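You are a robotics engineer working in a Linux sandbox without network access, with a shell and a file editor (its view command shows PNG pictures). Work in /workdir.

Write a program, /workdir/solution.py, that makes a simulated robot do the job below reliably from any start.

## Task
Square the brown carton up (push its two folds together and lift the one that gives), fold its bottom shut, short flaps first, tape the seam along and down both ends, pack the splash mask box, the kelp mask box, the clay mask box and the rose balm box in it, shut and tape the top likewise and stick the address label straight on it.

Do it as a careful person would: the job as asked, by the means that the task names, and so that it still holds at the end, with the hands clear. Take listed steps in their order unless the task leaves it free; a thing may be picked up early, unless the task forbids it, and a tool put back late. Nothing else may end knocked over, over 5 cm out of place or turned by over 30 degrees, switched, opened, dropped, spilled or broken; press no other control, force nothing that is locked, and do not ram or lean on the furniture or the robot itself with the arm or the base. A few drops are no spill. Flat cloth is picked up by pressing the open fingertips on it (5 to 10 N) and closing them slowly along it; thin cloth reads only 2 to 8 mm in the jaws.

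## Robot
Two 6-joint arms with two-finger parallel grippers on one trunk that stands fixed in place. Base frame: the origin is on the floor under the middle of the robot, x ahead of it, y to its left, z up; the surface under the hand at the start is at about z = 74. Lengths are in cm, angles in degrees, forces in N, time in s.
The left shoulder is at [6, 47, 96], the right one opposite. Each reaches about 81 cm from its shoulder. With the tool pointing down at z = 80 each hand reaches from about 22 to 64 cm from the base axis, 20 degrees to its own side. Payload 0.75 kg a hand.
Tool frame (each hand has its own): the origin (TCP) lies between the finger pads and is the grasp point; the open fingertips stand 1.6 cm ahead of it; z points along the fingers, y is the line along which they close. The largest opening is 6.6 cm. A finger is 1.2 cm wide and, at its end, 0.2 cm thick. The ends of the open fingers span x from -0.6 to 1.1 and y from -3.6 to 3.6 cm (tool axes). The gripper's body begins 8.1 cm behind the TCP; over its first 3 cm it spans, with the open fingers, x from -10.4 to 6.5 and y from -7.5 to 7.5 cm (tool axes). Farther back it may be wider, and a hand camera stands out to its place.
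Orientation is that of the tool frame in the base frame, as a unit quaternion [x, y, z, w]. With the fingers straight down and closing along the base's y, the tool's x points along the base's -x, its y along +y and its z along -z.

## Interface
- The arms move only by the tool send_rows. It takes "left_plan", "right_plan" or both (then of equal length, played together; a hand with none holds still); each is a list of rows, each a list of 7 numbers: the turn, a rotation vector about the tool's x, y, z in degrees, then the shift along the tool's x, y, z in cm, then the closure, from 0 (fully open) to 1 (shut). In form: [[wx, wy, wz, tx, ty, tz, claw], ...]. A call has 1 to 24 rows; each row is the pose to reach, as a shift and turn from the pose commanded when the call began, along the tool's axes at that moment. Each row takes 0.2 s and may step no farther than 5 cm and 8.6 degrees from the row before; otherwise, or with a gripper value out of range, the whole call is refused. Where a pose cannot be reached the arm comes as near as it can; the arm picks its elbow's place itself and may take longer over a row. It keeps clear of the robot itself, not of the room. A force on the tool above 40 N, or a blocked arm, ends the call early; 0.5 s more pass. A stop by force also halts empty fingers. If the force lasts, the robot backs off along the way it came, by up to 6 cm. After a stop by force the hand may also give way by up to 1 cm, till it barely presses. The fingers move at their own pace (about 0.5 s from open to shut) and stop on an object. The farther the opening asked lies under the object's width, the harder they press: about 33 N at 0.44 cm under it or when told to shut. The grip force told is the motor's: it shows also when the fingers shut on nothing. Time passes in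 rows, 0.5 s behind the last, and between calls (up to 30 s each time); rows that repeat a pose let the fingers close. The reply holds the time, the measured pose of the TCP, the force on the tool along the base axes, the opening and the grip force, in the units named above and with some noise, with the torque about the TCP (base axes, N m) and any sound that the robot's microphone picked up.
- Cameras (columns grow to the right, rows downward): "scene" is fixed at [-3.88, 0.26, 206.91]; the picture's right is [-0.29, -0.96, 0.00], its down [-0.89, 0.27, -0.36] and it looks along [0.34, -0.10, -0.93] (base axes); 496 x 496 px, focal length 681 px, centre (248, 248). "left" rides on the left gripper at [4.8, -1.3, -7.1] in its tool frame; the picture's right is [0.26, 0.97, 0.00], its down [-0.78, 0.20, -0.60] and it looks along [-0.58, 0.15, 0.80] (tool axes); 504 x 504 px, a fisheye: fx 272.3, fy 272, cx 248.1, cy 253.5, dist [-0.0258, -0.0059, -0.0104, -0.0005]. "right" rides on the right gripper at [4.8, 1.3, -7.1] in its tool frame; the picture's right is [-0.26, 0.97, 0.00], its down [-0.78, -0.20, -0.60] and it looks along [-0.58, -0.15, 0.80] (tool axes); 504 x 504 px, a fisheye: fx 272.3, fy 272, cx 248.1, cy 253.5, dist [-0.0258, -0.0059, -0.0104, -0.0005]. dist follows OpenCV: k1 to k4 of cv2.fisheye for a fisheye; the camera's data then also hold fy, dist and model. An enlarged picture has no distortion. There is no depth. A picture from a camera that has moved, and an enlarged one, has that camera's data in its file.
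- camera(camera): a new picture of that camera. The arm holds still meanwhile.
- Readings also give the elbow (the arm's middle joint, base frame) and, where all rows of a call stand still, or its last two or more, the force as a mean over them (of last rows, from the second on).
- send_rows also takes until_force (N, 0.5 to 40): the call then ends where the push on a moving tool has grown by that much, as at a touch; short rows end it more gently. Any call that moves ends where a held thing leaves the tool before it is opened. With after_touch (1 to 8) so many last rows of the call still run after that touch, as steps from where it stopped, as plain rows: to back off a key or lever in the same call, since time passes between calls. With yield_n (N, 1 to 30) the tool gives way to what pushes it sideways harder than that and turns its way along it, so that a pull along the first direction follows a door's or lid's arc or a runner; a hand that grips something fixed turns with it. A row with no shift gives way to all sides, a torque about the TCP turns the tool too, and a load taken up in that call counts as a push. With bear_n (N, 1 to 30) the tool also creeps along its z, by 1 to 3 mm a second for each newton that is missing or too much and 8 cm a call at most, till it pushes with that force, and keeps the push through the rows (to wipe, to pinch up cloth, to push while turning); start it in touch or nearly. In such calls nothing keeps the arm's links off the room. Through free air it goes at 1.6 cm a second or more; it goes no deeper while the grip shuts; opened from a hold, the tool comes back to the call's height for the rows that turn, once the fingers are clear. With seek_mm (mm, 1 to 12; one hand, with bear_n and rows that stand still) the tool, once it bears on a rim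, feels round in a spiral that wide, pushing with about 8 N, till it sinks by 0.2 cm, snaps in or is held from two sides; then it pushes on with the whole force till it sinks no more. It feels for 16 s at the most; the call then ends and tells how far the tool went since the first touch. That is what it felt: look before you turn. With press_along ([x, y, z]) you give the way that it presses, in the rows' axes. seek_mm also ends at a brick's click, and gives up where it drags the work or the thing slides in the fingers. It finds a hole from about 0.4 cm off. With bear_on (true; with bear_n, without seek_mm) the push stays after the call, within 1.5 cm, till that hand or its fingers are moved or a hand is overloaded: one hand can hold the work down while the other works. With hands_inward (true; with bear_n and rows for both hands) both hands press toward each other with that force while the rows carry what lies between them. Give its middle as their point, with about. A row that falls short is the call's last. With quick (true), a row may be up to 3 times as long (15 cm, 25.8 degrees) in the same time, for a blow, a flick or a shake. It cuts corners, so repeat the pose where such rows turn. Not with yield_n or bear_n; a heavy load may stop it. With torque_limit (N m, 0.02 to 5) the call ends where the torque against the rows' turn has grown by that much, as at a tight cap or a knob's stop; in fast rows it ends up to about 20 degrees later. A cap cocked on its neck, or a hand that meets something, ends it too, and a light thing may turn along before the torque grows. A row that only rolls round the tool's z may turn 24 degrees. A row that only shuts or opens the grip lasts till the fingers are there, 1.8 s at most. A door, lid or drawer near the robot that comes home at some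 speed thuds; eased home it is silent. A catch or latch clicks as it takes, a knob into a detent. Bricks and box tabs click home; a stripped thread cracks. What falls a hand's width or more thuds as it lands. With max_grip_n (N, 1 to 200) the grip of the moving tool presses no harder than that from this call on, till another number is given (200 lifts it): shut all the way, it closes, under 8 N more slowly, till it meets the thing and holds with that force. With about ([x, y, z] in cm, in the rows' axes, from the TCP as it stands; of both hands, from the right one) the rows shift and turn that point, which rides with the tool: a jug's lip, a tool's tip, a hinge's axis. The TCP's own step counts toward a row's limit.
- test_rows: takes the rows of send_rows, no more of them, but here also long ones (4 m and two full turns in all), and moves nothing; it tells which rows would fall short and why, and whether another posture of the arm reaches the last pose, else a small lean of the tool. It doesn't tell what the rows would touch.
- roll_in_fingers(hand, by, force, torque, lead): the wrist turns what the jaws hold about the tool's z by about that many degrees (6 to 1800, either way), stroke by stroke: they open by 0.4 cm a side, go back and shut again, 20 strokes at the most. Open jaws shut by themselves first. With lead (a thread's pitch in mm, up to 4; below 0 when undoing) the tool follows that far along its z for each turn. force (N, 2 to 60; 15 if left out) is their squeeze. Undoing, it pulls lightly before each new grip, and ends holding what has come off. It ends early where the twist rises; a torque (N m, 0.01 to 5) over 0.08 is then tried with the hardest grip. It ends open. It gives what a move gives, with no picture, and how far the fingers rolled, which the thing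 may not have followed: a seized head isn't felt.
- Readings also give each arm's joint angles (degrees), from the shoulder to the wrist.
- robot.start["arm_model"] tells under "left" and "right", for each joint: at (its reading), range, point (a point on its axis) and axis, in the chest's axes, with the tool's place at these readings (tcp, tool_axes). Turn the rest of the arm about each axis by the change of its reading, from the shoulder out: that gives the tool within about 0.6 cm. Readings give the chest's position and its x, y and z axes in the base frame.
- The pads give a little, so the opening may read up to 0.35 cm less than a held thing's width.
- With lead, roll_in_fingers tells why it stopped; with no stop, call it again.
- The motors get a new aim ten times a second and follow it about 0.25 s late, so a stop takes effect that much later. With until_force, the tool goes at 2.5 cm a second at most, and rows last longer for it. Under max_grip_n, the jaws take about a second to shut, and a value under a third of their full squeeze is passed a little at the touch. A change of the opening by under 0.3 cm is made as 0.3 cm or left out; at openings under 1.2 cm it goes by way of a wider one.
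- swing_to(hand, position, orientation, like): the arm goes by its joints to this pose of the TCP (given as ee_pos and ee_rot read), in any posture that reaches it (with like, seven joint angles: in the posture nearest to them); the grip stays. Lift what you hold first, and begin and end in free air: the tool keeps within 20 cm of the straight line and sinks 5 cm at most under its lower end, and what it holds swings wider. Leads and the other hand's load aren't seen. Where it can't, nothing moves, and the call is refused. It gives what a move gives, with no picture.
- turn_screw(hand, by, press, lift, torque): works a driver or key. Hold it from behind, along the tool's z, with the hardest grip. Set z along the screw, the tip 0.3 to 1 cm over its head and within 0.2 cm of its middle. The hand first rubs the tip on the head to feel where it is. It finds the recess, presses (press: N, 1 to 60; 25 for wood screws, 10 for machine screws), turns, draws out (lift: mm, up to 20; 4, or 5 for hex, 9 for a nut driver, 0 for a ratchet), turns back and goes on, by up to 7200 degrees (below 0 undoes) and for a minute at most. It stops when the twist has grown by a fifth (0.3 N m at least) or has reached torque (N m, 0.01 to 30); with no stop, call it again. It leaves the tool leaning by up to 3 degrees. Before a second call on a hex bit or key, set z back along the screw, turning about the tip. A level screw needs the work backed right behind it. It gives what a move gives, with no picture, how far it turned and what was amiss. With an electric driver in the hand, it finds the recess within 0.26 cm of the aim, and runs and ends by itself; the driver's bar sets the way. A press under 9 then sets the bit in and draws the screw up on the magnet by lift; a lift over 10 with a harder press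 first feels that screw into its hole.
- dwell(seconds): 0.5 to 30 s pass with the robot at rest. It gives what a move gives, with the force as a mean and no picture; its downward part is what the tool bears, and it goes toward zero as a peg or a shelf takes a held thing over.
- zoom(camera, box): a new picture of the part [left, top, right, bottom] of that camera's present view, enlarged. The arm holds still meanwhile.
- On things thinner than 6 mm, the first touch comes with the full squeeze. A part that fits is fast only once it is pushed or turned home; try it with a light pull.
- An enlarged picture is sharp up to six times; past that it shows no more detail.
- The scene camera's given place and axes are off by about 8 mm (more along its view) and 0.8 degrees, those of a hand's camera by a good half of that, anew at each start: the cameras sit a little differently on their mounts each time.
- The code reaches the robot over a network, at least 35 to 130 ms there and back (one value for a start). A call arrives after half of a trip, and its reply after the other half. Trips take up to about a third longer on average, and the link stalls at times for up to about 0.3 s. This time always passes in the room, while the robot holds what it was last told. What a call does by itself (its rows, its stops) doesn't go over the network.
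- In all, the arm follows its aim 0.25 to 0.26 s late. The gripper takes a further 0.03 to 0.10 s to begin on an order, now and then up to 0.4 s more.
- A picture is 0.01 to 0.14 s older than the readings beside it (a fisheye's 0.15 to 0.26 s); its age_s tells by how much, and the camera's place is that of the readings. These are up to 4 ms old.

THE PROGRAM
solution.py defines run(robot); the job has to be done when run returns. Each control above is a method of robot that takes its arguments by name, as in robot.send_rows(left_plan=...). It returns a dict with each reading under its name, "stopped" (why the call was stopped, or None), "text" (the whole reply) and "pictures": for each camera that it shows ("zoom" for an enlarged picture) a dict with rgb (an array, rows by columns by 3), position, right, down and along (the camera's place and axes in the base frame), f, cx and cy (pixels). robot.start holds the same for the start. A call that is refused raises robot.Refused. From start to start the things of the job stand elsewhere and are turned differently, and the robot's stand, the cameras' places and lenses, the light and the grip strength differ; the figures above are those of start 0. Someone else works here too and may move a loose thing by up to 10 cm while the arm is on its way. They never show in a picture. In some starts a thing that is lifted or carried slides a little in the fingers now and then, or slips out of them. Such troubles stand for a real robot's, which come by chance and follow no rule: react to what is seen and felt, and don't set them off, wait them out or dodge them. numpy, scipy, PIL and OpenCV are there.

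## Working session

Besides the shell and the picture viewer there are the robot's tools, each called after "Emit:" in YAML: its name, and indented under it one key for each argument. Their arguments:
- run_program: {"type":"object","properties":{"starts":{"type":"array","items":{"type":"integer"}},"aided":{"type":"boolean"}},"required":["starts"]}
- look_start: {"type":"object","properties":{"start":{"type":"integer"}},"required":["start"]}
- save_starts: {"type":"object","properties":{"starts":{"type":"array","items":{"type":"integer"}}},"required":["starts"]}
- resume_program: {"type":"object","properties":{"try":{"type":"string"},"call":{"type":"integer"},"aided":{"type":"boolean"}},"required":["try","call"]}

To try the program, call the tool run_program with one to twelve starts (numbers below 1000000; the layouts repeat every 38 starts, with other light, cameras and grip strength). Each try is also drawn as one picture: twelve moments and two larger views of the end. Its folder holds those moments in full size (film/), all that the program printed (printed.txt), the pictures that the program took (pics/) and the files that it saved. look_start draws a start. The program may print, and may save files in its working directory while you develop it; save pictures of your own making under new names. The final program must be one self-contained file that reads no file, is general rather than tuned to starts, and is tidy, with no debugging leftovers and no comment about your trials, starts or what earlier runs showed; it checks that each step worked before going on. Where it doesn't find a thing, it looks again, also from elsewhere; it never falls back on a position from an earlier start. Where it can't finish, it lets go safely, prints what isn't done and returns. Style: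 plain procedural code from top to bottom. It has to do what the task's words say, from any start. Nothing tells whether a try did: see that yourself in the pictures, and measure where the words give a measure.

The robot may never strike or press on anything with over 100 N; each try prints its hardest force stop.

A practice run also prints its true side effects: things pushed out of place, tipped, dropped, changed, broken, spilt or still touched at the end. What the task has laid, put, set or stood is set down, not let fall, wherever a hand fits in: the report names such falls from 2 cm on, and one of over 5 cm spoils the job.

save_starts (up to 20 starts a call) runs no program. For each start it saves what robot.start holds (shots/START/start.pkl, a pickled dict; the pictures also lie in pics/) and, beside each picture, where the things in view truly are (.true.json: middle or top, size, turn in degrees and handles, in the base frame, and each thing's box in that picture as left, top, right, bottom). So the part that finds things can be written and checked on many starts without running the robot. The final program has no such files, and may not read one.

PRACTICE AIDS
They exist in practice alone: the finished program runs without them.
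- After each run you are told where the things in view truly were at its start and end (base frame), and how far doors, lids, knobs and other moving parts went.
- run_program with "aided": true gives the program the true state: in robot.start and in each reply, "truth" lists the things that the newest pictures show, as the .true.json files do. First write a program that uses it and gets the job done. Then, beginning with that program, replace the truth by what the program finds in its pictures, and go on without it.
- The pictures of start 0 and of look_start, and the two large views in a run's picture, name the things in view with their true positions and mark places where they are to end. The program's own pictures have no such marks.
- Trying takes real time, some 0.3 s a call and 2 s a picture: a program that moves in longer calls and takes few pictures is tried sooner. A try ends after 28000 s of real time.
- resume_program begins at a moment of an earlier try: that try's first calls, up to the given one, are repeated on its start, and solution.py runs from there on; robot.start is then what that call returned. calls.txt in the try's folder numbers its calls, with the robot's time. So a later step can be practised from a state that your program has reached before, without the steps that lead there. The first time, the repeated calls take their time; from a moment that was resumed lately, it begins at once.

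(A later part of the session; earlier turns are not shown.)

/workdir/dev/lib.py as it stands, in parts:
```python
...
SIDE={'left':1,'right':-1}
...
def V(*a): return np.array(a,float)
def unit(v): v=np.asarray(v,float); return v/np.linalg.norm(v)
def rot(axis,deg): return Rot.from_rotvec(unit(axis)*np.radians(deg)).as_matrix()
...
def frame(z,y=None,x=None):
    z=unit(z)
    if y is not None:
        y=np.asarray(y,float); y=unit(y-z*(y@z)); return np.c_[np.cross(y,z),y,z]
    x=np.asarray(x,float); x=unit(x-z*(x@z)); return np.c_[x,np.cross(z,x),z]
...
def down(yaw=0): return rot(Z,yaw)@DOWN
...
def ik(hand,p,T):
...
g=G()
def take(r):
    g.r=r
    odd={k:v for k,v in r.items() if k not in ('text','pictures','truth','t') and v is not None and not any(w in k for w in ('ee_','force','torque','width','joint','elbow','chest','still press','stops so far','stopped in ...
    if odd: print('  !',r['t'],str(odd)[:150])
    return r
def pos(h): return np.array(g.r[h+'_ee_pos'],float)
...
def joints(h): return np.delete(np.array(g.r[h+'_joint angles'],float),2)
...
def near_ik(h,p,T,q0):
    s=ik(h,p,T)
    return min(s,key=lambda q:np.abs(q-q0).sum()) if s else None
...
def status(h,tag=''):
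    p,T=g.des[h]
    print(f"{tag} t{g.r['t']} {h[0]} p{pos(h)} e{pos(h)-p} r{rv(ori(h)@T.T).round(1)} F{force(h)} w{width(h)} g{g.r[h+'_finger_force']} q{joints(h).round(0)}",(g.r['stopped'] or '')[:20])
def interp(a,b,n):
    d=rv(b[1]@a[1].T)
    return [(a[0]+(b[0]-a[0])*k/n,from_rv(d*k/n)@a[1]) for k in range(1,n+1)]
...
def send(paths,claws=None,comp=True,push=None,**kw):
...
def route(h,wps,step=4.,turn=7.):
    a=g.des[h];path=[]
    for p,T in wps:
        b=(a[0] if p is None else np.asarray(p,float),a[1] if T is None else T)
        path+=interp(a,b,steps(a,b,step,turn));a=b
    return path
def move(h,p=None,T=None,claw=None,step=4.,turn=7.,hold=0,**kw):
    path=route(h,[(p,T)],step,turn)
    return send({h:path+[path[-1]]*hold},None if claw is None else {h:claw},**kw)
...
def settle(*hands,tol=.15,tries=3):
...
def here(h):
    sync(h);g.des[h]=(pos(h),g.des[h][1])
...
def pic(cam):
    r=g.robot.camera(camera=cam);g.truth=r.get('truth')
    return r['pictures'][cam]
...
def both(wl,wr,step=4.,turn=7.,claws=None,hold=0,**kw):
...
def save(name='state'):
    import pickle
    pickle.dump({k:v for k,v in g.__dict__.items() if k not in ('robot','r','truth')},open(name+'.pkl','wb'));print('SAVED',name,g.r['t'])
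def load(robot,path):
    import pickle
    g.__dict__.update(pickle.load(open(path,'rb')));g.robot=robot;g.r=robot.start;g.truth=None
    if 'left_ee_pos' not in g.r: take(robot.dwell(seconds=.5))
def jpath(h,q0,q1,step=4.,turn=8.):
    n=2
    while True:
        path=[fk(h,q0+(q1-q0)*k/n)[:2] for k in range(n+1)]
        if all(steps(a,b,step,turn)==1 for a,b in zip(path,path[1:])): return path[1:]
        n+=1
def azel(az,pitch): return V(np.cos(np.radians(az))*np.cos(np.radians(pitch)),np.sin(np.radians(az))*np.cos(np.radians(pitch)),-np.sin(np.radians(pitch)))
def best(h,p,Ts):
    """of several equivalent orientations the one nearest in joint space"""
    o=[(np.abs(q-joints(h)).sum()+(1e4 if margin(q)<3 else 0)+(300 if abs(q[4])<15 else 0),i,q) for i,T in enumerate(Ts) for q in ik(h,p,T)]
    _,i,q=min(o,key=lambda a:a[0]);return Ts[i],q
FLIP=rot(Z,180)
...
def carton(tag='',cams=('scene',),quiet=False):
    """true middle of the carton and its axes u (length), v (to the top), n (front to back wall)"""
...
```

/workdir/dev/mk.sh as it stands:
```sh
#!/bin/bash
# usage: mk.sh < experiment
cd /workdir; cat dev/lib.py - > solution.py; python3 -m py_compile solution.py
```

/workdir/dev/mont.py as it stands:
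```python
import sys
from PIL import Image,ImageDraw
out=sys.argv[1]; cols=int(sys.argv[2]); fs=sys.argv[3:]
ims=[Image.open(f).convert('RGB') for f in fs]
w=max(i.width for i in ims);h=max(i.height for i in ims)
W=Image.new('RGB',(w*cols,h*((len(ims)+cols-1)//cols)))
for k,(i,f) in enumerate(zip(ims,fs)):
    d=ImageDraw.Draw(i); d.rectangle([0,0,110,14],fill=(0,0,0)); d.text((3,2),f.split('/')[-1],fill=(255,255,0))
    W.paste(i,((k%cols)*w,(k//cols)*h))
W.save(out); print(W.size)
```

Emit:
resume_program:
  try: "038_start24"
  call: 79
  aided: true

```text
start 24: the program ran to its end; ended at 121 s after 30 calls; force stops 0; side effects: none; picture: runs/047_start24/film.png
truly, at the start (base frame, cm): brown carton middle [46.2, -3.3, 74.2], turned -90.0 degrees; splash mask box middle [47.6, 17.2, 76.3], turned 78.0 degrees; brown carton inside top [41.2, -3.3, 81.8], turned -90.0 degrees; kelp mask box middle [65.0, 14.0, 75.8], turned 129.0 degrees; clay mask box middle [46.6, 33.3, 76.3], turned -170.0 degrees; rose balm box middle [32.3, 23.3, 75.6], turned 86.0 degrees; address label middle [57.7, 27.8, 81.5], turned -90.0 degrees; brown carton front bottom flap middle [36.8, -3.3, 74.2], turned to 0.0 degrees (shut 90.0, open 0.0); brown carton back bottom flap middle [36.8, -18.2, 75.1], turned to 0.0 degrees (shut 90.0, open 0.0); brown carton left bottom flap middle [37.2, 0.3, 74.8], turned to 0.0 degrees (shut 90.0, open 0.0); brown carton back wall middle [46.2, -18.2, 75.1], turned to 178.0 degrees (shut 90.0, open 0.0); brown carton left wall middle [46.2, 0.3, 74.8], turned to 2.0 degrees (shut 90.0, open 0.0); label feeder middle [60.3, 27.7, 77.7], turned -90.0 degrees; small pink bowl middle [38.2, 51.7, 75.8], turned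 -90.0 degrees; brown carton front top flap middle [55.6, -3.3, 74.2], turned to 0.0 degrees (shut 90.0, open 0.0); brown carton left top flap middle [55.2, 0.3, 74.8], turned to 0.0 degrees (shut 90.0, open 0.0)
truly, at the end (base frame, cm): brown carton middle [45.3, 0.1, 74.2], turned -92.0 degrees; splash mask box middle [40.8, 29.9, 76.3], turned 90.0 degrees; kelp mask box middle [65.0, 14.0, 75.8], turned 129.0 degrees; clay mask box middle [47.7, 33.6, 76.3], turned -163.0 degrees; rose balm box middle [32.3, 23.3, 75.6], turned 86.0 degrees; address label middle [57.7, 27.8, 81.5], turned -90.0 degrees; brown carton left wall middle [45.5, 9.4, 81.7], turned to 75.2 degrees (shut 90.0, open 0.0); brown carton right wall middle [44.9, -13.0, 81.6], turned to 75.2 degrees (shut 90.0, open 0.0); brown carton left bottom flap middle [36.6, 9.6, 81.7], turned to 0.0 degrees (shut 90.0, open 0.0); brown carton right bottom flap middle [35.9, -12.7, 81.6], turned to -0.0 degrees (shut 90.0, open 0.0); brown carton right top flap middle [53.8, -13.3, 81.6], turned to -0.0 degrees (shut 90.0, open 0.0); brown carton left top flap middle [54.5, 9.1, 81.7], turned to 0.0 degrees (shut 90.0, open 0.0); brown carton back wall middle [45.1, -3.7, 89.1], turned to 104.8 degrees (shut 90.0, open 0.0); brown carton back bottom flap middle [35.8, -3.4, 89.1], turned to 0.0 degrees (shut 90.0, open 0.0); brown carton back top flap middle [54.5, -4.0, 89.1], turned to 0.0 degrees (shut 90.0, open 0.0); brown carton front bottom flap middle [35.9, 0.4, 74.2], turned to 0.1 degrees (shut 90.0, open 0.0)
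truly, parts that move: brown carton front bottom flap turns from 90 (shut) to 0 (open) degrees: 0 at the start, 0 to 0.1 on the way, 0.1 at the end; brown carton back bottom flap turns from 90 (shut) to 0 (open) degrees: 0 at the start, 0 to 0 on the way, 0 at the end; brown carton left bottom flap turns from 90 (shut) to 0 (open) degrees: 0 at the start, 0 to 0 on the way, 0 at the end; brown carton back wall turns from 90 (shut) to 0 (open) degrees: 178 at the start, 94.7 to 178 on the way, 104.8 at the end; brown carton left wall turns from 90 (shut) to 0 (open) degrees: 2 at the start, 2 to 85.3 on the way, 75.2 at the end; brown carton front top flap turns from 90 (shut) to 0 (open) degrees: 0 at the start, 0 to 0.1 on the way, 0.1 at the end; brown carton left top flap turns from 90 (shut) to 0 (open) degrees: 0 at the start, 0 to 0 on the way, 0 at the end; brown carton right wall turns from 90 (shut) to 0 (open) degrees: 83.8 at the start, 57.5 to 85.3 on the way, 75.2 at the end
.0 q[  21.   48.   91.   92.   64. -138.] 
 t108.8 r p[ 46.54 -14.38  82.19] e[ 0.91 -1.31 -0.14] r[-0.1  0.  -1.6] F[ -3.8 -11.5   3.5] w6.59 g0.5 q[  19.   44.  104.  101.   62. -146.] 
sq 108.8 mid [47.1 -1.4 81.8] u [-0.05 -1.   -0.  ] v [ 1.   -0.05 -0.  ] th 85.3 bf=0 bl=0 br=0 tf=0 tk=0 tl=0 tr=0 
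 t109.9 l p[47.69 11.39 85.24] e[ 0.62  1.   -0.09] r[ 0.2 -0.1  1. ] F[ 4.3  4.2 -2.2] w6.59 g0.0 q[  21.   44.   93.   91.   64. -134.] 
 t109.9 r p[ 46.42 -14.46  84.76] e[ 0.79 -1.39 -0.57] r[-0.5  0.2 -1.7] F[ 1.4 -5.  -1.5] w6.59 g0.0 q[  20.   39.  105.   99.   61. -142.] 
a0 109.9 mid [47.  -1.4 83.1] u [-0.06 -0.99  0.12] v [ 1.   -0.06  0.  ] th 72.5 bf=0 bk=0 bl=0 br=0 tk=0 tl=0 tr=0 
 t112.0 l p[43.51 10.25 91.94] e[-0.46 -0.12  0.01] r[ 0.  -0.3 -0.8] F[ 2.8 -1.  -1.7] w6.59 g0.0 q[ 23.  37.  93.  84.  73. -97.] 
 t112.0 r p[ 42.56 -13.54  91.54] e[ 0.03 -0.45 -0.39] r[-0.1  0.1 -0.2] F[ 2.2 -0.3 -1.7] w6.59 g0.0 q[  20.   31.  106.   90.   69. -103.] 
a30 112.0 mid [44.8 -1.2 85.9] u [-0.2  -0.91  0.37] v [ 0.98 -0.21  0.02] th 58.7 bf=0 bk=0 bl=0 br=0 tk=0 tl=0 tr=0 
 t114.0 l p[44.25 10.45 92.2 ] e[0.1  0.09 0.45] r[-0.5 -0.5 -0.1] F[-2.8  1.5  1.7] w6.59 g0.0 q[ 22.  43.  86.  85.  83. -68.] 
 t114.0 r p[ 42.91 -13.42  91.52] e[ 0.19 -0.32 -0.23] r[-0.  -0.  -0.2] F[-3.3 -1.7  1.4] w6.59 g0.0 q[ 19.  37. 100.  89.  79. -75.] 
a60 114.0 mid [45.3 -1.  86. ] u [-0.13 -0.91  0.38] v [ 0.99 -0.14  0.  ] th 57.5 bf=0 bk=0 bl=0 br=0 tk=0 tl=0 tr=0 
 t116.0 l p[44.36 10.39 91.94] e[0.15 0.03 0.44] r[-0.4 -0.7 -0.1] F[-1.8  1.3  1.2] w6.59 g0.1 q[ 22.  48.  82.  90.  90. -41.] 
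 t116.0 r p[ 43.21 -13.48  91.41] e[ 0.43 -0.38 -0.09] r[ 0.1 -0.4 -0.6] F[-0.7 -0.7  1. ] w6.59 g0.1 q[ 19.  43.  96.  94.  87. -50.] 
a90 116.0 mid [45.7 -1.  86. ] u [ 0.   -0.92  0.38] v [1. 0. 0.] th 58.0 bf=0 bk=0 bl=0 br=0 tk=0 tl=0 tr=0 
 t117.1 l p[44.77 10.99 89.04] e[0.56 0.63 1.04] r[-1.2 -0.3  0.1] F[-2.   6.8  6.5] w6.48 g0.2 q[ 21.  53.  81.  90.  91. -44.] 
 t117.1 r p[ 43.82 -14.34  88.11] e[ 1.04 -1.24  0.11] r[ 0.7 -0.2 -1.8] F[-1.8 -5.   2.2] w6.59 g0.2 q[ 17.  48.  95.  94.  88. -53.] 
a90 117.1 mid [46.  -1.5 84.3] u [ 0.03 -0.97  0.23] v [ 1.    0.03 -0.  ] th 68.4 bf=0 bk=0 bl=0 br=0 tk=0 tl=0 tr=0 
down 118.9 mid [46.1 -1.5 83.7] u [ 0.04 -0.98  0.17] v [1.   0.04 0.  ] th 72.9 bf=0 bk=0 bl=0 br=0 tk=0 tl=0 tr=0 
free 120.5 mid [45.2 -1.8 81.7] u [-0.03 -1.   -0.  ] v [ 1.   -0.03  0.  ] th 75.2 bf=0 bk=0 bl=0 br=0 tk=0 tl=0 tr=0 
SAVED state 120.5
```

```bash
cd /workdir; head -12 runs/047_start24/printed.txt; ls runs/047_start24/pics | tail -30 | tr '\n' ' '; cat dev/last.sh
```

```text
 t94.8 l p[46.83 23.12 94.57] e[0.06 0.18 0.5 ] r[-1.  -0.6  0.3] F[ 0.2 -0.1 -1.5] w0.0 g23.7 q[  13.   19.  100.   54.   61. -104.] 
 t94.8 r p[ 45.15 -20.84 101.36] e[ 0.22 -0.21 -0.04] r[-0.9 -0.1 -0.3] F[-0.5 -0.4 -1.5] w6.59 g0.0 q[ 24.  14.  84.  24.  72. -71.] 
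start 94.8 mid [46.3 -1.3 81.8] u [-0.06 -1.    0.  ] v [ 1.   -0.06  0.  ] th 83.8 bk=0 bl=0 br=0 tk=0 tl=0 tr=0 
 t97.4 l p[47.28 16.37 98.45] e[-0.15 -0.01  0.12] r[-0.3 -0.1  0.3] F[-0.2 -0.7  1.1] w6.59 g0.0 q[  15.   26.   96.   81.   71. -119.] 
 t100.3 r p[ 45.41 -19.19  98.15] e[ 0.14 -0.13 -0.18] r[-0.8 -0.  -0.2] F[0.2 0.4 0.3] w6.59 g0.0 q[  13.   19.  108.   84.   66. -123.] 
 t106.5 l p[47.16 11.83 82.37] e[0.02 0.15 0.04] r[-0. -0.  0.] F[-0.1  3.3 -1.6] w6.59 g0.2 q[  21.   48.   93.   91.   65. -138.] 
 t106.5 r p[ 45.65 -14.39  82.21] e[ 0.1  -0.02 -0.12] r[-0.  -0.1 -0.2] F[-2.8 -2.7  2.1] w6.59 g0.2 q[  20.   43.  105.  100.   63. -147.] 
pre 106.5 mid [46.5 -1.5 81.8] u [-0.07 -1.    0.  ] v [ 1.   -0.07  0.  ] th 82.7 bf=0 bk=0 bl=0 br=0 tk=0 tl=0 tr=0 
 t108.8 l p[48.21 11.85 82.3 ] e[ 1.14  1.46 -0.03] r[ 0.3 -0.3  1.7] F[-2.4 11.4  2.6] w6.59 g0.0 q[  21.   48.   91.   92.   64. -138.] 
 t108.8 r p[ 46.54 -14.38  82.19] e[ 0.91 -1.31 -0.14] r[-0.1  0.  -1.6] F[ -3.8 -11.5   3.5] w6.59 g0.5 q[  19.   44.  104.  101.   62. -146.] 
sq 108.8 mid [47.1 -1.4 81.8] u [-0.05 -1.   -0.  ] v [ 1.   -0.05 -0.  ] th 85.3 bf=0 bl=0 br=0 tf=0 tk=0 tl=0 tr=0 
 t109.9 l p[47.69 11.39 85.24] e[ 0.62  1.   -0.09] r[ 0.2 -0.1  1. ] F[ 4.3  4.2 -2.2] w6.59 g0.0 q[  21.   44.   93.   91.   64. -134.] 
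105_scene.json 105_scene.png 118_scene.json 118_scene.png 119_left.json 119_left.png 120_right.json 120_right.png 122_scene.json 122_scene.png 124_scene.json 124_scene.png 126_scene.json 126_scene.png 128_scene.json 128_scene.png 130_scene.json 130_scene.png 132_scene.json 132_scene.png 134_scene.json 134_scene.png 136_scene.json 136_scene.png #!/bin/bash
# montage of the last N pictures of the newest run
cd /workdir; r=${3:-$(ls -d runs/* | sort | tail -1)}
ls $r/pics/*.png | tail -n $1 | xargs python3 dev/mont.py view/a.png ${2:-3}; echo $r; tail -1 $r/calls.txt
```

View /workdir/runs/047_start24/film.png

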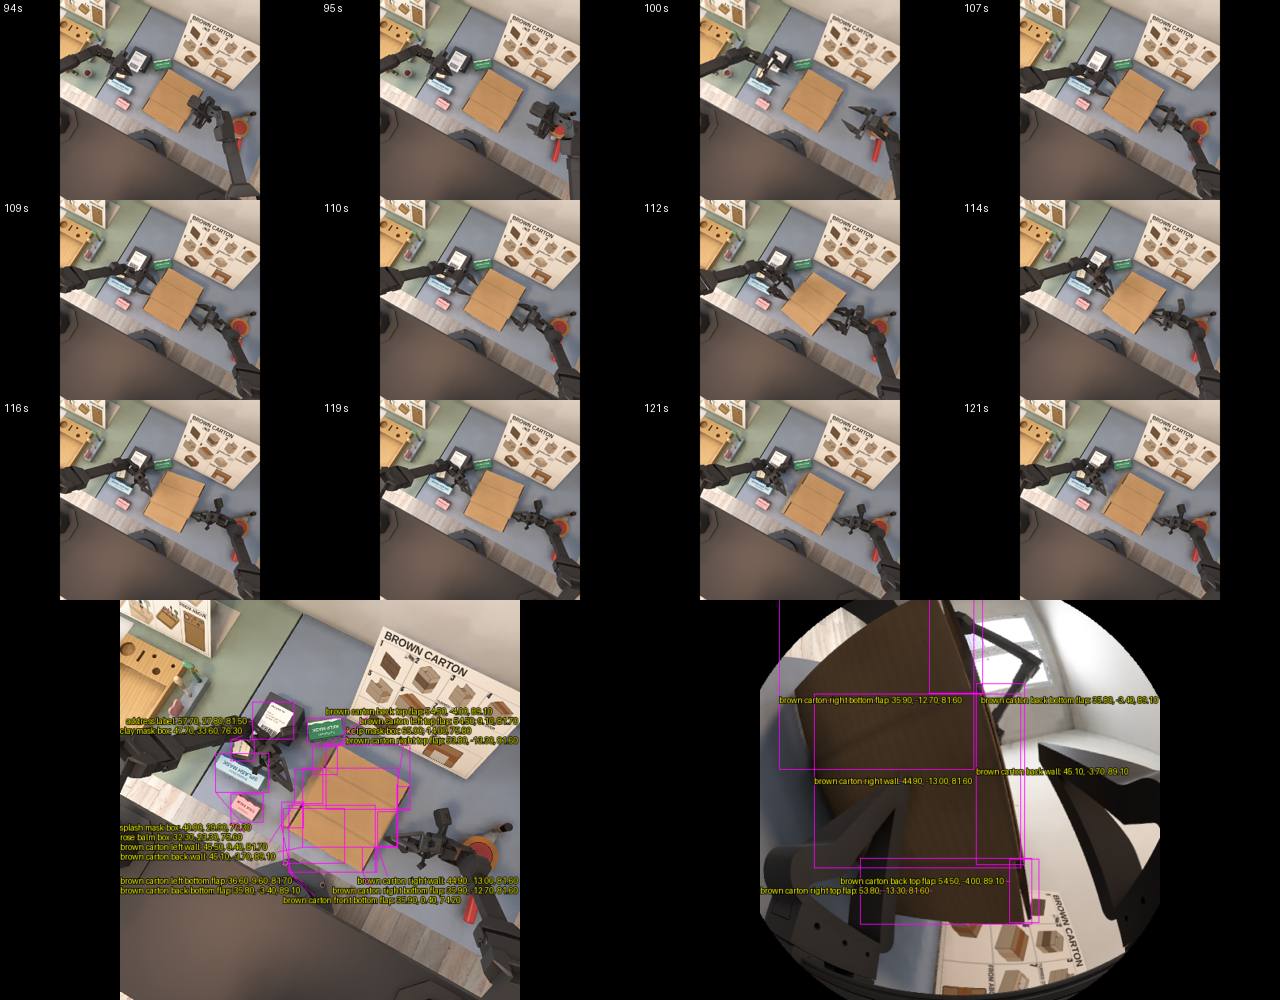

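```bash
cd /workdir
cat > /tmp/t.py <<'E'
import sys; sys.path.insert(0,'/workdir/dev')
from lib import *
u=azel(-90,0);v=np.cross(Z,u)
for xc,bend,pitch,zz in ((46,20,22,-1.5),(46,30,22,-1.5),(46,40,15,-1)):
  mid=V(xc,-1.3,81.7)
  for h,s in (('left',1),):
        d=rot(Z,-s*bend)@v; nrm=np.cross(Z,d)
        T0=frame(rot(nrm,pitch)@d,y=nrm)
        p0=mid-s*u*11.2-v*5.2-d*5+Z*zz
        print(xc,bend,pitch,p0,T0[:,0],'wrist',p0-20*T0[:,2])
        for a in (0,30,60,90):
            M=rot(u,-a)
            c=mid+V((41-xc)*a/90,0,7.5*min(1,a/30)) if a<90 else V(41,-1.3,88)
            p=c+M@(p0-mid);T=M@T0
            print('  ',a,[q.round(0) for q in ik(h,p,T)],np.linalg.norm(p-20*T[:,2]-V(6,47*s,96)).round(1))
E
python /tmp/t.py
```

```text
46 20 22 [36.1  11.61 80.2 ] [-0.35  0.13 -0.93] wrist [18.68 17.95 87.69]
   0 [array([  66.,   37.,  126., -127.,   57.,  165.]), array([ 66.,  37., 126.,  53., -57., -15.])] 32.8
   30 [array([ 59.,   7., 118., -47.,  26.,  82.]), array([ 59.,   7., 118., 133., -26., -98.])] 36.1
   60 [array([46., 11., 95., 10., 56., 33.]), array([  46.,   11.,   95., -170.,  -56., -147.])] 45.1
   90 [array([35., 31., 66., 28., 91., 30.]), array([  35.,   31.,   66., -152.,  -91., -150.])] 53.8
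46 30 22 [36.47 12.4  80.2 ] [-0.32  0.19 -0.93] wrist [20.41 21.67 87.69]
   0 [array([  60.,   36.,  131., -146.,   57.,  172.]), array([ 60.,  36., 131.,  34., -57.,  -8.])] 30.3
   30 [array([ 53.,   4., 124., -38.,  12.,  66.]), array([  53.,    4.,  124.,  142.,  -12., -114.])] 33.7
   60 [array([ 41.,   9., 102.,  23.,  50.,  16.]), array([  41.,    9.,  102., -157.,  -50., -164.])] 42.7
   90 [array([32., 27., 76., 36., 84., 20.]), array([  32.,   27.,   76., -144.,  -84., -160.])] 51.3
46 40 15 [36.97 13.11 80.7 ] [-0.2   0.17 -0.97] wrist [22.17 25.53 85.88]
   0 [array([  53.,   39.,  135., -166.,   69.,  178.]), array([ 53.,  39., 135.,  14., -69.,  -2.])] 28.7
   30 [array([  47.,    3.,  131.,  161.,    8., -140.]), array([ 47.,   3., 131., -19.,  -8.,  40.])] 30.5
   60 [array([ 37.,   5., 111.,  41.,  38.,  -6.]), array([  37.,    5.,  111., -139.,  -38.,  174.])] 39.0
   90 [array([29., 21., 88., 45., 72.,  8.]), array([  29.,   21.,   88., -135.,  -72., -172.])] 47.4
```

```bash
cd /workdir; dev/mk.sh <<'E'
def run(robot):
    load(robot,'/workdir/runs/038_start24/state.pkl')
    mid,M=carton('start');u=unit(M[:,0]*V(1,1,0));v=np.cross(Z,u);bend,pitch=12,26
    G0={}
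    for h,s in SIDE.items():
        d=rot(Z,-s*bend)@v;n=np.cross(Z,d);T=frame(rot(n,pitch)@d,y=n)
        G0[h]=(mid-s*u*11.2-v*5.2-d*5.2-Z*1.5,T)
    pre=lambda h,d:G0[h][0]-G0[h][1][:,2]*d
    for h in SIDE:
        move(h,V(*pos(h)[:2],max(102,pos(h)[2])),claw=0)
        p=pre(h,5.5)+Z*8-SIDE[h]*u*6
        q=ik(h,p,G0[h][1])[0];print(q)
        send({h:jpath(h,near_ik(h,*g.des[h],joints(h)),q)});status(h)
    both([(pre('left',5.5),None)],[(pre('right',5.5),None)]);settle('left','right')
    for h in SIDE: status(h)
    carton('pre');pic('left');pic('right')
    both([(pre('left',0),None)],[(pre('right',0),None)],step=1.5);settle('left','right')
    both([G0['left']],[G0['right']],claws={'left':1,'right':1},hold=4)
    for h in SIDE: status(h)
    carton('pinched');pic('left');pic('right')
    def at(h,a,c): R=rot(u,-a);return c+R@(G0[h][0]-mid),R@G0[h][1]
    c1=V(41,mid[1],90.5);cm=(mid+c1)/2
    for a,c in ((5,mid+Z*2.5),(30,V(*cm[:2],90.5)),(60,c1),(90,c1-Z*2)):
        both([at('left',a,c)],[at('right',a,c)],step=2,turn=3)
        for h in SIDE: status(h)
        carton(f'a{a}')
    both([at('left',90,c1-Z*3.7)],[at('right',90,c1-Z*3.7)],step=.4,hold=2);carton('down')
    both([g.des['left']],[g.des['right']],claws={'left':0,'right':0},hold=3)
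    both(*[[(g.des[h][0]-g.des[h][1][:,2]*6,None)] for h in SIDE],step=2);carton('free')
    save()
E
```

```text
(no output)
```

Emit:
resume_program:
  try: "038_start24"
  call: 79
  aided: true

```text
start 24: the program ran to its end; ended at 136 s after 35 calls; force stops 0; side effects: none; picture: runs/048_start24/film.png
truly, at the start (base frame, cm): brown carton middle [46.2, -3.3, 74.2], turned -90.0 degrees; splash mask box middle [47.6, 17.2, 76.3], turned 78.0 degrees; brown carton inside top [41.2, -3.3, 81.8], turned -90.0 degrees; kelp mask box middle [65.0, 14.0, 75.8], turned 129.0 degrees; clay mask box middle [46.6, 33.3, 76.3], turned -170.0 degrees; rose balm box middle [32.3, 23.3, 75.6], turned 86.0 degrees; address label middle [57.7, 27.8, 81.5], turned -90.0 degrees; brown carton front bottom flap middle [36.8, -3.3, 74.2], turned to 0.0 degrees (shut 90.0, open 0.0); brown carton back bottom flap middle [36.8, -18.2, 75.1], turned to 0.0 degrees (shut 90.0, open 0.0); brown carton left bottom flap middle [37.2, 0.3, 74.8], turned to 0.0 degrees (shut 90.0, open 0.0); brown carton back wall middle [46.2, -18.2, 75.1], turned to 178.0 degrees (shut 90.0, open 0.0); brown carton left wall middle [46.2, 0.3, 74.8], turned to 2.0 degrees (shut 90.0, open 0.0); label feeder middle [60.3, 27.7, 77.7], turned -90.0 degrees; small pink bowl middle [38.2, 51.7, 75.8], turned -90.0 degrees; brown carton front top flap middle [55.6, -3.3, 74.2], turned to 0.0 degrees (shut 90.0, open 0.0); brown carton left top flap middle [55.2, 0.3, 74.8], turned to 0.0 degrees (shut 90.0, open 0.0)
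truly, at the end (base frame, cm): brown carton middle [33.5, -1.8, 87.1], turned -93.0 degrees; splash mask box middle [40.8, 29.9, 76.3], turned 90.0 degrees; brown carton inside top [41.1, -2.3, 92.1], turned -93.0 degrees; kelp mask box middle [65.0, 14.0, 75.8], turned 129.0 degrees; clay mask box middle [47.7, 33.6, 76.3], turned -163.0 degrees; rose balm box middle [32.3, 23.3, 75.6], turned 86.0 degrees; address label middle [57.7, 27.8, 81.5], turned -90.0 degrees; brown carton right bottom flap middle [40.5, -13.7, 96.1], turned to -0.9 degrees (shut 90.0, open 0.0); brown carton left bottom flap middle [41.8, 8.7, 96.1], turned to -0.9 degrees (shut 90.0, open 0.0); brown carton left wall middle [41.8, 8.7, 87.1], turned to 88.0 degrees (shut 90.0, open 0.0); brown carton back bottom flap middle [48.8, -3.2, 96.5], turned to 0.0 degrees (shut 90.0, open 0.0); brown carton right wall middle [40.5, -13.7, 87.1], turned to 88.0 degrees (shut 90.0, open 0.0); brown carton front bottom flap middle [33.5, -1.8, 96.5], turned to 0.2 degrees (shut 90.0, open 0.0); brown carton back wall middle [48.8, -3.2, 87.1], turned to 92.0 degrees (shut 90.0, open 0.0); brown carton left top flap middle [41.8, 8.7, 78.2], turned to 0.0 degrees (shut 90.0, open 0.0); brown carton right top flap middle [40.5, -13.7, 78.2], turned to -0.0 degrees (shut 90.0, open 0.0)
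truly, parts that move: brown carton front bottom flap turns from 90 (shut) to 0 (open) degrees: 0 at the start, 0 to 0.2 on the way, 0.2 at the end; brown carton back bottom flap turns from 90 (shut) to 0 (open) degrees: 0 at the start, 0 to 0 on the way, 0 at the end; brown carton left bottom flap turns from 90 (shut) to 0 (open) degrees: 0 at the start, -13.9 to 0 on the way, -0.9 at the end; brown carton back wall turns from 90 (shut) to 0 (open) degrees: 178 at the start, 88.9 to 178 on the way, 92 at the end; brown carton left wall turns from 90 (shut) to 0 (open) degrees: 2 at the start, 2 to 91.1 on the way, 88 at the end; brown carton front top flap turns from 90 (shut) to 0 (open) degrees: 0 at the start, 0 to 1.7 on the way, 1.4 at the end; brown carton left top flap turns from 90 (shut) to 0 (open) degrees: 0 at the start, 0 to 0 on the way, 0 at the end; brown carton right wall turns from 90 (shut) to 0 (open) degrees: 83.8 at the start, 82.6 to 91.1 on the way, 88 at the end
[46.6 -1.  81.8] u [-0.08 -1.    0.  ] v [ 1.   -0.08  0.  ] th 83.8 bf=0 bk=0 bl=0 br=2 tk=0 tl=0 tr=0 
 t120.6 l p[36.93 11.76 80.25] e[ 0.1   0.22 -0.08] r[ 0.3 -0.2 -0. ] F[ 0.9 -0.2 -0.6] w0.29 g30.3 q[  66.   36.  123. -118.   52.  158.] 
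 t120.6 r p[ 35.07 -12.41  80.55] e[-0.26  0.56  0.22] r[0.3 0.3 0.3] F[0.1 0.3 0. ] w0.25 g30.2 q[  70.   35.  122. -106.   55.  156.] 
pinched 120.6 mid [47.  -2.1 81.9] u [-0.04 -1.   -0.  ] v [ 1.   -0.04  0.  ] th 88.8 bf=0 bk=0 bl=-12 br=-7 tl=0 tr=0 
 t122.0 l p[36.72 11.56 83.6 ] e[-0.02  0.01 -0.13] r[ 0.  -0.1 -0.3] F[ 1.1 -4.3 -3.4] w0.25 g30.2 q[  65.   27.  123. -110.   43.  148.] 
 t122.0 r p[ 34.93 -12.78  83.67] e[-0.31  0.19 -0.06] r[-0.2  0.3  0.5] F[-0.3  3.2 -1.9] w0.25 g29.9 q[ 69.  27. 124. -99.  48. 146.] 
a5 122.0 mid [46.8 -2.4 84.1] u [-0.03 -1.   -0.02] v [ 1.   -0.03 -0.09] th 90.1 bf=0 bk=0 bl=-14 br=-7 tl=0 tr=0 
 t124.6 l p[34.36 11.51 94.1 ] e[-0.42  0.01 -0.24] r[ 0.2 -0.1 -0.3] F[-0.5 -1.5 -2.3] w0.25 g29.4 q[ 60.   7. 112. -35.  37.  72.] 
 t124.6 r p[ 32.99 -12.87  94.39] e[-0.3   0.14  0.05] r[ 0.2 -0.1  0. ] F[-0.6  2.2 -1.6] w0.25 g29.9 q[ 63.   5. 114. -39.  42.  83.] 
a30 124.6 mid [43.7 -2.4 89.7] u [-0.08 -1.   -0.02] v [ 0.85 -0.05 -0.52] th 89.8 bf=0 bk=0 bl=-12 br=-8 tl=0 tr=0 
 t127.4 l p[34.81 11.21 98.47] e[-0.51 -0.1  -0.19] r[-0.1  0.2 -0.7] F[-3.   1.1 -0.3] w0.25 g30.4 q[49. 14. 87.  6. 69. 37.] 
 t127.4 r p[ 33.66 -13.21  98.41] e[-0.16 -0.   -0.25] r[-0.2  0.4  0.3] F[-1.3 -1.7 -1.3] w0.25 g29.8 q[49. 10. 93.  4. 67. 45.] 
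a60 127.4 mid [40.6 -2.1 89.4] u [-0.1  -0.99  0.02] v [ 0.46 -0.06 -0.89] th 90.0 bf=0 bk=0 bl=-9 br=-11 tl=0 tr=0 
 t130.1 l p[40.12 10.91 99.05] e[-0.13 -0.1   0.26] r[-0.8 -0.2 -0.2] F[-3.   1.7  2.9] w0.25 g30.0 q[ 37.  41.  46.  25. 108.  35.] 
 t130.1 r p[ 38.69 -13.47  98.45] e[-0.06  0.04 -0.34] r[-0.2  0.4  0.1] F[-3.1 -1.8 -2.2] w0.25 g30.5 q[35. 32. 63. 25. 99. 37.] 
a90 130.1 mid [40.7 -2.1 87.9] u [-0.09 -0.99  0.06] v [-0.02 -0.05 -1.  ] th 91.1 bf=0 bk=0 bl=-7 br=-13 tf=1 tl=0 tr=0 
down 132.3 mid [41.1 -2.7 87.2] u [-0.06 -1.    0.01] v [-0.   -0.01 -1.  ] th 89.6 bf=0 bk=0 bl=-14 br=-8 tf=1 tl=0 tr=0 
  ! 134.9 {'left hand out of reach, approached as far as the arm can': "row 1 (row 1: the arm can't take that pose from this posture; short by 0.0 cm and 4.0 de
UNREACHABLE left [ 42.94  11.97 102.36]
free 136.2 mid [41.2 -2.5 87.1] u [-0.06 -1.   -0.  ] v [ 0. -0. -1.] th 88.0 bf=0 bk=0 bl=-1 br=-1 tl=0 tr=0 
SAVED state 136.2
```

```bash
cd /workdir
tail -2 runs/048_start24/calls.txt; dev/mk.sh <<'E'
def angs(tag):
    carton(tag)
def run(robot):
    load(robot,'/workdir/runs/048_start24/state.pkl')
    for h in SIDE: here(h)
    both([(V(40,19,103),down(0))],[(V(38,-22,104),down(0))],claws={'left':1,'right':1})
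    mid,M=carton('start');u=unit(M[:,0]*V(1,1,0));n=np.cross(Z,u)
    for h,s in SIDE.items():
        i=s*u;H=mid-i*11.2+Z*5.2
        T=best(h,H+Z*8,[frame(-Z+i*.25,y=n),frame(-Z+i*.25,y=-n)])[0]
        tip=lambda a,r,o=.3:H+r*(Z*np.cos(np.radians(a))+i*np.sin(np.radians(a)))+o*(Z*np.sin(np.radians(a))-i*np.cos(np.radians(a)))-T[:,2]*1.6-T[:,0]*.25
        move(h,tip(0,9,3),T);move(h,tip(0,5.5,2))
        last=0
        for amax,r in (((60,5),(92,4.5),(115,3.5)) if s>0 else ((135,2.6),(160,2.4))):
            send({h:route(h,[(tip(a,r if a>60 else 5.5),T) for a in np.arange(last,amax+.1,(amax-last)/6)],step=1)});status(h)
            carton(f'at{amax}')
            send({h:route(h,[(tip(a,r if a>60 else 5.5),T) for a in np.arange(amax,-1,-amax/6)],step=2)})
            carton('rest');take(robot.dwell(seconds=8));carton('rest8')
        move(h,tip(0,10,6))
    save()
E
```

```text
113 136.2 s send_rows
114 136.3 s camera
```

Emit:
resume_program:
  try: "048_start24"
  call: 114
  aided: true

```text
start 24: the program ran to its end; ended at 222 s after 38 calls; force stops 0; side effects: none; picture: runs/049_start24/film.png
truly, at the start (base frame, cm): brown carton middle [46.2, -3.3, 74.2], turned -90.0 degrees; splash mask box middle [47.6, 17.2, 76.3], turned 78.0 degrees; brown carton inside top [41.2, -3.3, 81.8], turned -90.0 degrees; kelp mask box middle [65.0, 14.0, 75.8], turned 129.0 degrees; clay mask box middle [46.6, 33.3, 76.3], turned -170.0 degrees; rose balm box middle [32.3, 23.3, 75.6], turned 86.0 degrees; address label middle [57.7, 27.8, 81.5], turned -90.0 degrees; brown carton front bottom flap middle [36.8, -3.3, 74.2], turned to 0.0 degrees (shut 90.0, open 0.0); brown carton back bottom flap middle [36.8, -18.2, 75.1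], turned to 0.0 degrees (shut 90.0, open 0.0); brown carton left bottom flap middle [37.2, 0.3, 74.8], turned to 0.0 degrees (shut 90.0, open 0.0); brown carton back wall middle [46.2, -18.2, 75.1], turned to 178.0 degrees (shut 90.0, open 0.0); brown carton left wall middle [46.2, 0.3, 74.8], turned to 2.0 degrees (shut 90.0, open 0.0); label feeder middle [60.3, 27.7, 77.7], turned -90.0 degrees; small pink bowl middle [38.2, 51.7, 75.8], turned -90.0 degrees; brown carton front top flap middle [55.6, -3.3, 74.2], turned to 0.0 degrees (shut 90.0, open 0.0); brown carton left top flap middle [55.2, 0.3, 74.8], turned to 0.0 degrees (shut 90.0, open 0.0)
truly, at the end (base frame, cm): brown carton middle [32.6, -7.7, 87.1], turned -90.0 degrees; splash mask box middle [40.8, 29.9, 76.3], turned 90.0 degrees; brown carton inside top [40.3, -7.7, 92.1], turned -90.0 degrees; kelp mask box middle [65.0, 14.0, 75.8], turned 129.0 degrees; clay mask box middle [47.7, 33.6, 76.3], turned -163.0 degrees; rose balm box middle [32.3, 23.3, 75.6], turned 86.0 degrees; address label middle [57.7, 27.8, 81.5], turned -90.0 degrees; brown carton right bottom flap middle [40.2, -19.7, 96.1], turned to -1.4 degrees (shut 90.0, open 0.0); brown carton left bottom flap middle [40.2, 2.7, 96.1], turned to 1.5 degrees (shut 90.0, open 0.0); brown carton back bottom flap middle [47.9, -9.1, 96.5], turned to -0.0 degrees (shut 90.0, open 0.0); brown carton front bottom flap middle [32.6, -7.7, 96.5], turned to 0.2 degrees (shut 90.0, open 0.0); brown carton right wall middle [40.3, -19.6, 87.1], turned to 84.4 degrees (shut 90.0, open 0.0); brown carton left wall middle [40.2, 2.8, 87.1], turned to 84.4 degrees (shut 90.0, open 0.0); brown carton back wall middle [47.9, -9.1, 87.1], turned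 to 95.6 degrees (shut 90.0, open 0.0); brown carton right top flap middle [40.2, -19.6, 78.2], turned to -0.0 degrees (shut 90.0, open 0.0); brown carton left top flap middle [40.2, 2.8, 78.2], turned to 0.0 degrees (shut 90.0, open 0.0)
truly, parts that move: brown carton front bottom flap turns from 90 (shut) to 0 (open) degrees: 0 at the start, 0 to 0.2 on the way, 0.2 at the end; brown carton back bottom flap turns from 90 (shut) to 0 (open) degrees: 0 at the start, 0 to 0 on the way, -0 at the end; brown carton left bottom flap turns from 90 (shut) to 0 (open) degrees: 0 at the start, -13.9 to 1.8 on the way, 1.5 at the end; brown carton back wall turns from 90 (shut) to 0 (open) degrees: 178 at the start, 88.9 to 178 on the way, 95.6 at the end; brown carton left wall turns from 90 (shut) to 0 (open) degrees: 2 at the start, 2 to 91.1 on the way, 84.4 at the end; brown carton front top flap turns from 90 (shut) to 0 (open) degrees: 0 at the start, 0 to 1.4 on the way, 1.4 at the end; brown carton left top flap turns from 90 (shut) to 0 (open) degrees: 0 at the start, 0 to 0 on the way, 0 at the end; brown carton right wall turns from 90 (shut) to 0 (open) degrees: 83.8 at the start, 82.6 to 91.1 on the way, 84.4 at the end
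start 137.9 mid [41.1 -2.5 87.1] u [-0.06 -1.    0.  ] v [-0.  0. -1.] th 88.0 bf=0 bk=0 bl=-1 br=-1 tf=1 tl=0 tr=0 
 t144.5 l p[41.66  4.76 96.74] e[ 0.1   0.05 -0.09] r[ 0.3 -0.7  0. ] F[-2.2  3.6 -0.7] w0.0 g23.3 q[ 46.  34.  58.  10.  78. 132.] 
at60 144.5 mid [40.3 -8.1 87.1] u [-0.01 -1.   -0.  ] v [ 0.  0. -1.] th 84.5 bf=0 bk=0 bl=0 br=-1 tk=1 tl=0 
rest 146.7 mid [40.2 -8.1 87.1] u [-0.01 -1.   -0.  ] v [ 0.  0. -1.] th 84.4 bf=0 bk=0 bl=0 br=-1 tl=0 tr=0 
rest8 155.5 mid [40.2 -8.1 87.1] u [-0.01 -1.   -0.  ] v [ 0.  0. -1.] th 84.4 bf=0 bk=0 bl=0 br=-1 tl=0 tr=0 
 t158.9 l p[41.73  4.75 93.94] e[ 0.17 -0.06 -0.03] r[ 0.  -0.4 -0.2] F[0.8 0.3 0.5] w0.0 g23.3 q[ 46.  35.  62.  10.  73. 130.] 
at92 158.9 mid [40.3 -8.3 87.1] u [-0.01 -1.   -0.  ] v [ 0.  0. -1.] th 84.4 bf=0 bk=0 bl=2 br=-1 tk=1 tl=0 
rest 161.0 mid [40.2 -8.3 87.1] u [-0.01 -1.    0.  ] v [ 0. -0. -1.] th 84.4 bf=0 bk=0 bl=2 br=-1 tl=0 tr=0 
rest8 169.8 mid [40.2 -8.3 87.1] u [-0.01 -1.    0.  ] v [ 0. -0. -1.] th 84.4 bf=0 bk=0 bl=2 br=-1 tl=0 tr=0 
 t173.3 l p[41.73  5.96 92.63] e[ 0.1  -0.06  0.01] r[-0.  -0.2 -0.3] F[ 0.9 -1.1  1. ] w0.0 g23.9 q[ 45.  34.  68.  11.  70. 128.] 
at115 173.3 mid [40.3 -8.3 87.1] u [-0.01 -1.   -0.  ] v [ 0.  0. -1.] th 84.4 bf=0 bk=0 bl=2 br=-1 tk=1 tl=0 
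rest 175.7 mid [40.2 -8.3 87.1] u [-0.01 -1.    0.  ] v [ 0. -0. -1.] th 84.4 bf=0 bk=0 bl=2 br=-1 tl=0 tr=0 
rest8 184.5 mid [40.2 -8.3 87.1] u [-0.01 -1.    0.  ] v [ 0. -0. -1.] th 84.4 bf=0 bk=0 bl=2 br=-1 tl=0 tr=0 
 t194.0 r p[ 40.87 -11.09  93.75] e[0.26 0.69 1.43] r[ 1.4 -1.9  0.9] F[ 1.1  3.6 13.7] w0.0 g23.1 q[ 42.  22.  84.  11.  62. -50.] 
at135 194.0 mid [40.5 -8.4 87.1] u [-0.01 -1.   -0.  ] v [-0.  0. -1.] th 84.5 bf=0 bk=0 bl=2 br=-2 tk=3 tr=0 
rest 196.8 mid [40.3 -8.4 87.1] u [-0.01 -1.    0.  ] v [ 0. -0. -1.] th 84.5 bf=0 bk=0 bl=2 br=-1 tk=2 tr=0 
rest8 205.5 mid [40.3 -8.4 87.1] u [-0.01 -1.    0.  ] v [ 0. -0. -1.] th 84.5 bf=0 bk=0 bl=2 br=-1 tk=2 tr=0 
 t209.7 r p[ 40.89 -12.06  93.85] e[0.33 0.67 2.06] r[ 2.2 -2.5  0.8] F[ 1.9  2.4 12.4] w0.0 g22.9 q[ 41.  21.  87.  12.  60. -52.] 
at160 209.7 mid [40.4 -8.8 87.5] u [-0.   -1.   -0.03] v [ 0.    0.03 -1.  ] th 84.3 bf=0 bk=0 bl=2 br=-3 tk=3 tr=0 
rest 212.4 mid [40.2 -8.4 87.1] u [ 0. -1.  0.] v [ 0. -0. -1.] th 84.4 bf=0 bk=0 bl=2 br=-1 tk=2 tr=0 
rest8 221.2 mid [40.2 -8.4 87.1] u [ 0. -1.  0.] v [ 0. -0. -1.] th 84.4 bf=0 bk=0 bl=2 br=-1 tk=2 tr=0 
SAVED state 222.3
```

```bash
cd /workdir
dev/mk.sh <<'E'
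def run(robot):
    load(robot,'/workdir/runs/048_start24/state.pkl')
    for h in SIDE: here(h)
    both([(V(40,19,103),down(0))],[(V(38,-22,104),down(0))],claws={'left':1,'right':1})
    mid,M=carton('start');u=unit(M[:,0]*V(1,1,0));n=np.cross(Z,u)
    T={h:best(h,mid-s*u*11+Z*12,[frame(-Z+s*u*.3,y=n),frame(-Z+s*u*.3,y=-n)])[0] for h,s in SIDE.items()}
    def tip(h,a,r,o=.3):
        i=SIDE[h]*u;H=mid-i*11.2+Z*5.2;c,s=np.cos(np.radians(a)),np.sin(np.radians(a))
        return H+r*(Z*c+i*s)+o*(Z*s-i*c)-T[h][:,2]*1.6-T[h][:,0]*.25,T[h]
    def go(seq,**kw): both(*[[tip(h,*s) for s in seq] for h in SIDE],**kw)
    go([(0,9,3),(0,5.5,2)])
    for amax,r in ((30,5),(60,5),(92,4.5),(115,3.5),(135,2.6),(160,2.4)):
        go([(a,np.interp(a,[50,90],[5.5,r])) for a in np.linspace(0,amax,7)],step=1,hold=1)
        for h in SIDE: status(h)
        carton(f'at{amax}')
        go([(a,np.interp(a,[50,90],[5.5,r])) for a in np.linspace(amax,0,7)],step=2)
        carton('rest')
    take(robot.dwell(seconds=15));carton('rest15')
    go([(0,10,6)])
    save()
E
```

```text
(no output)
```

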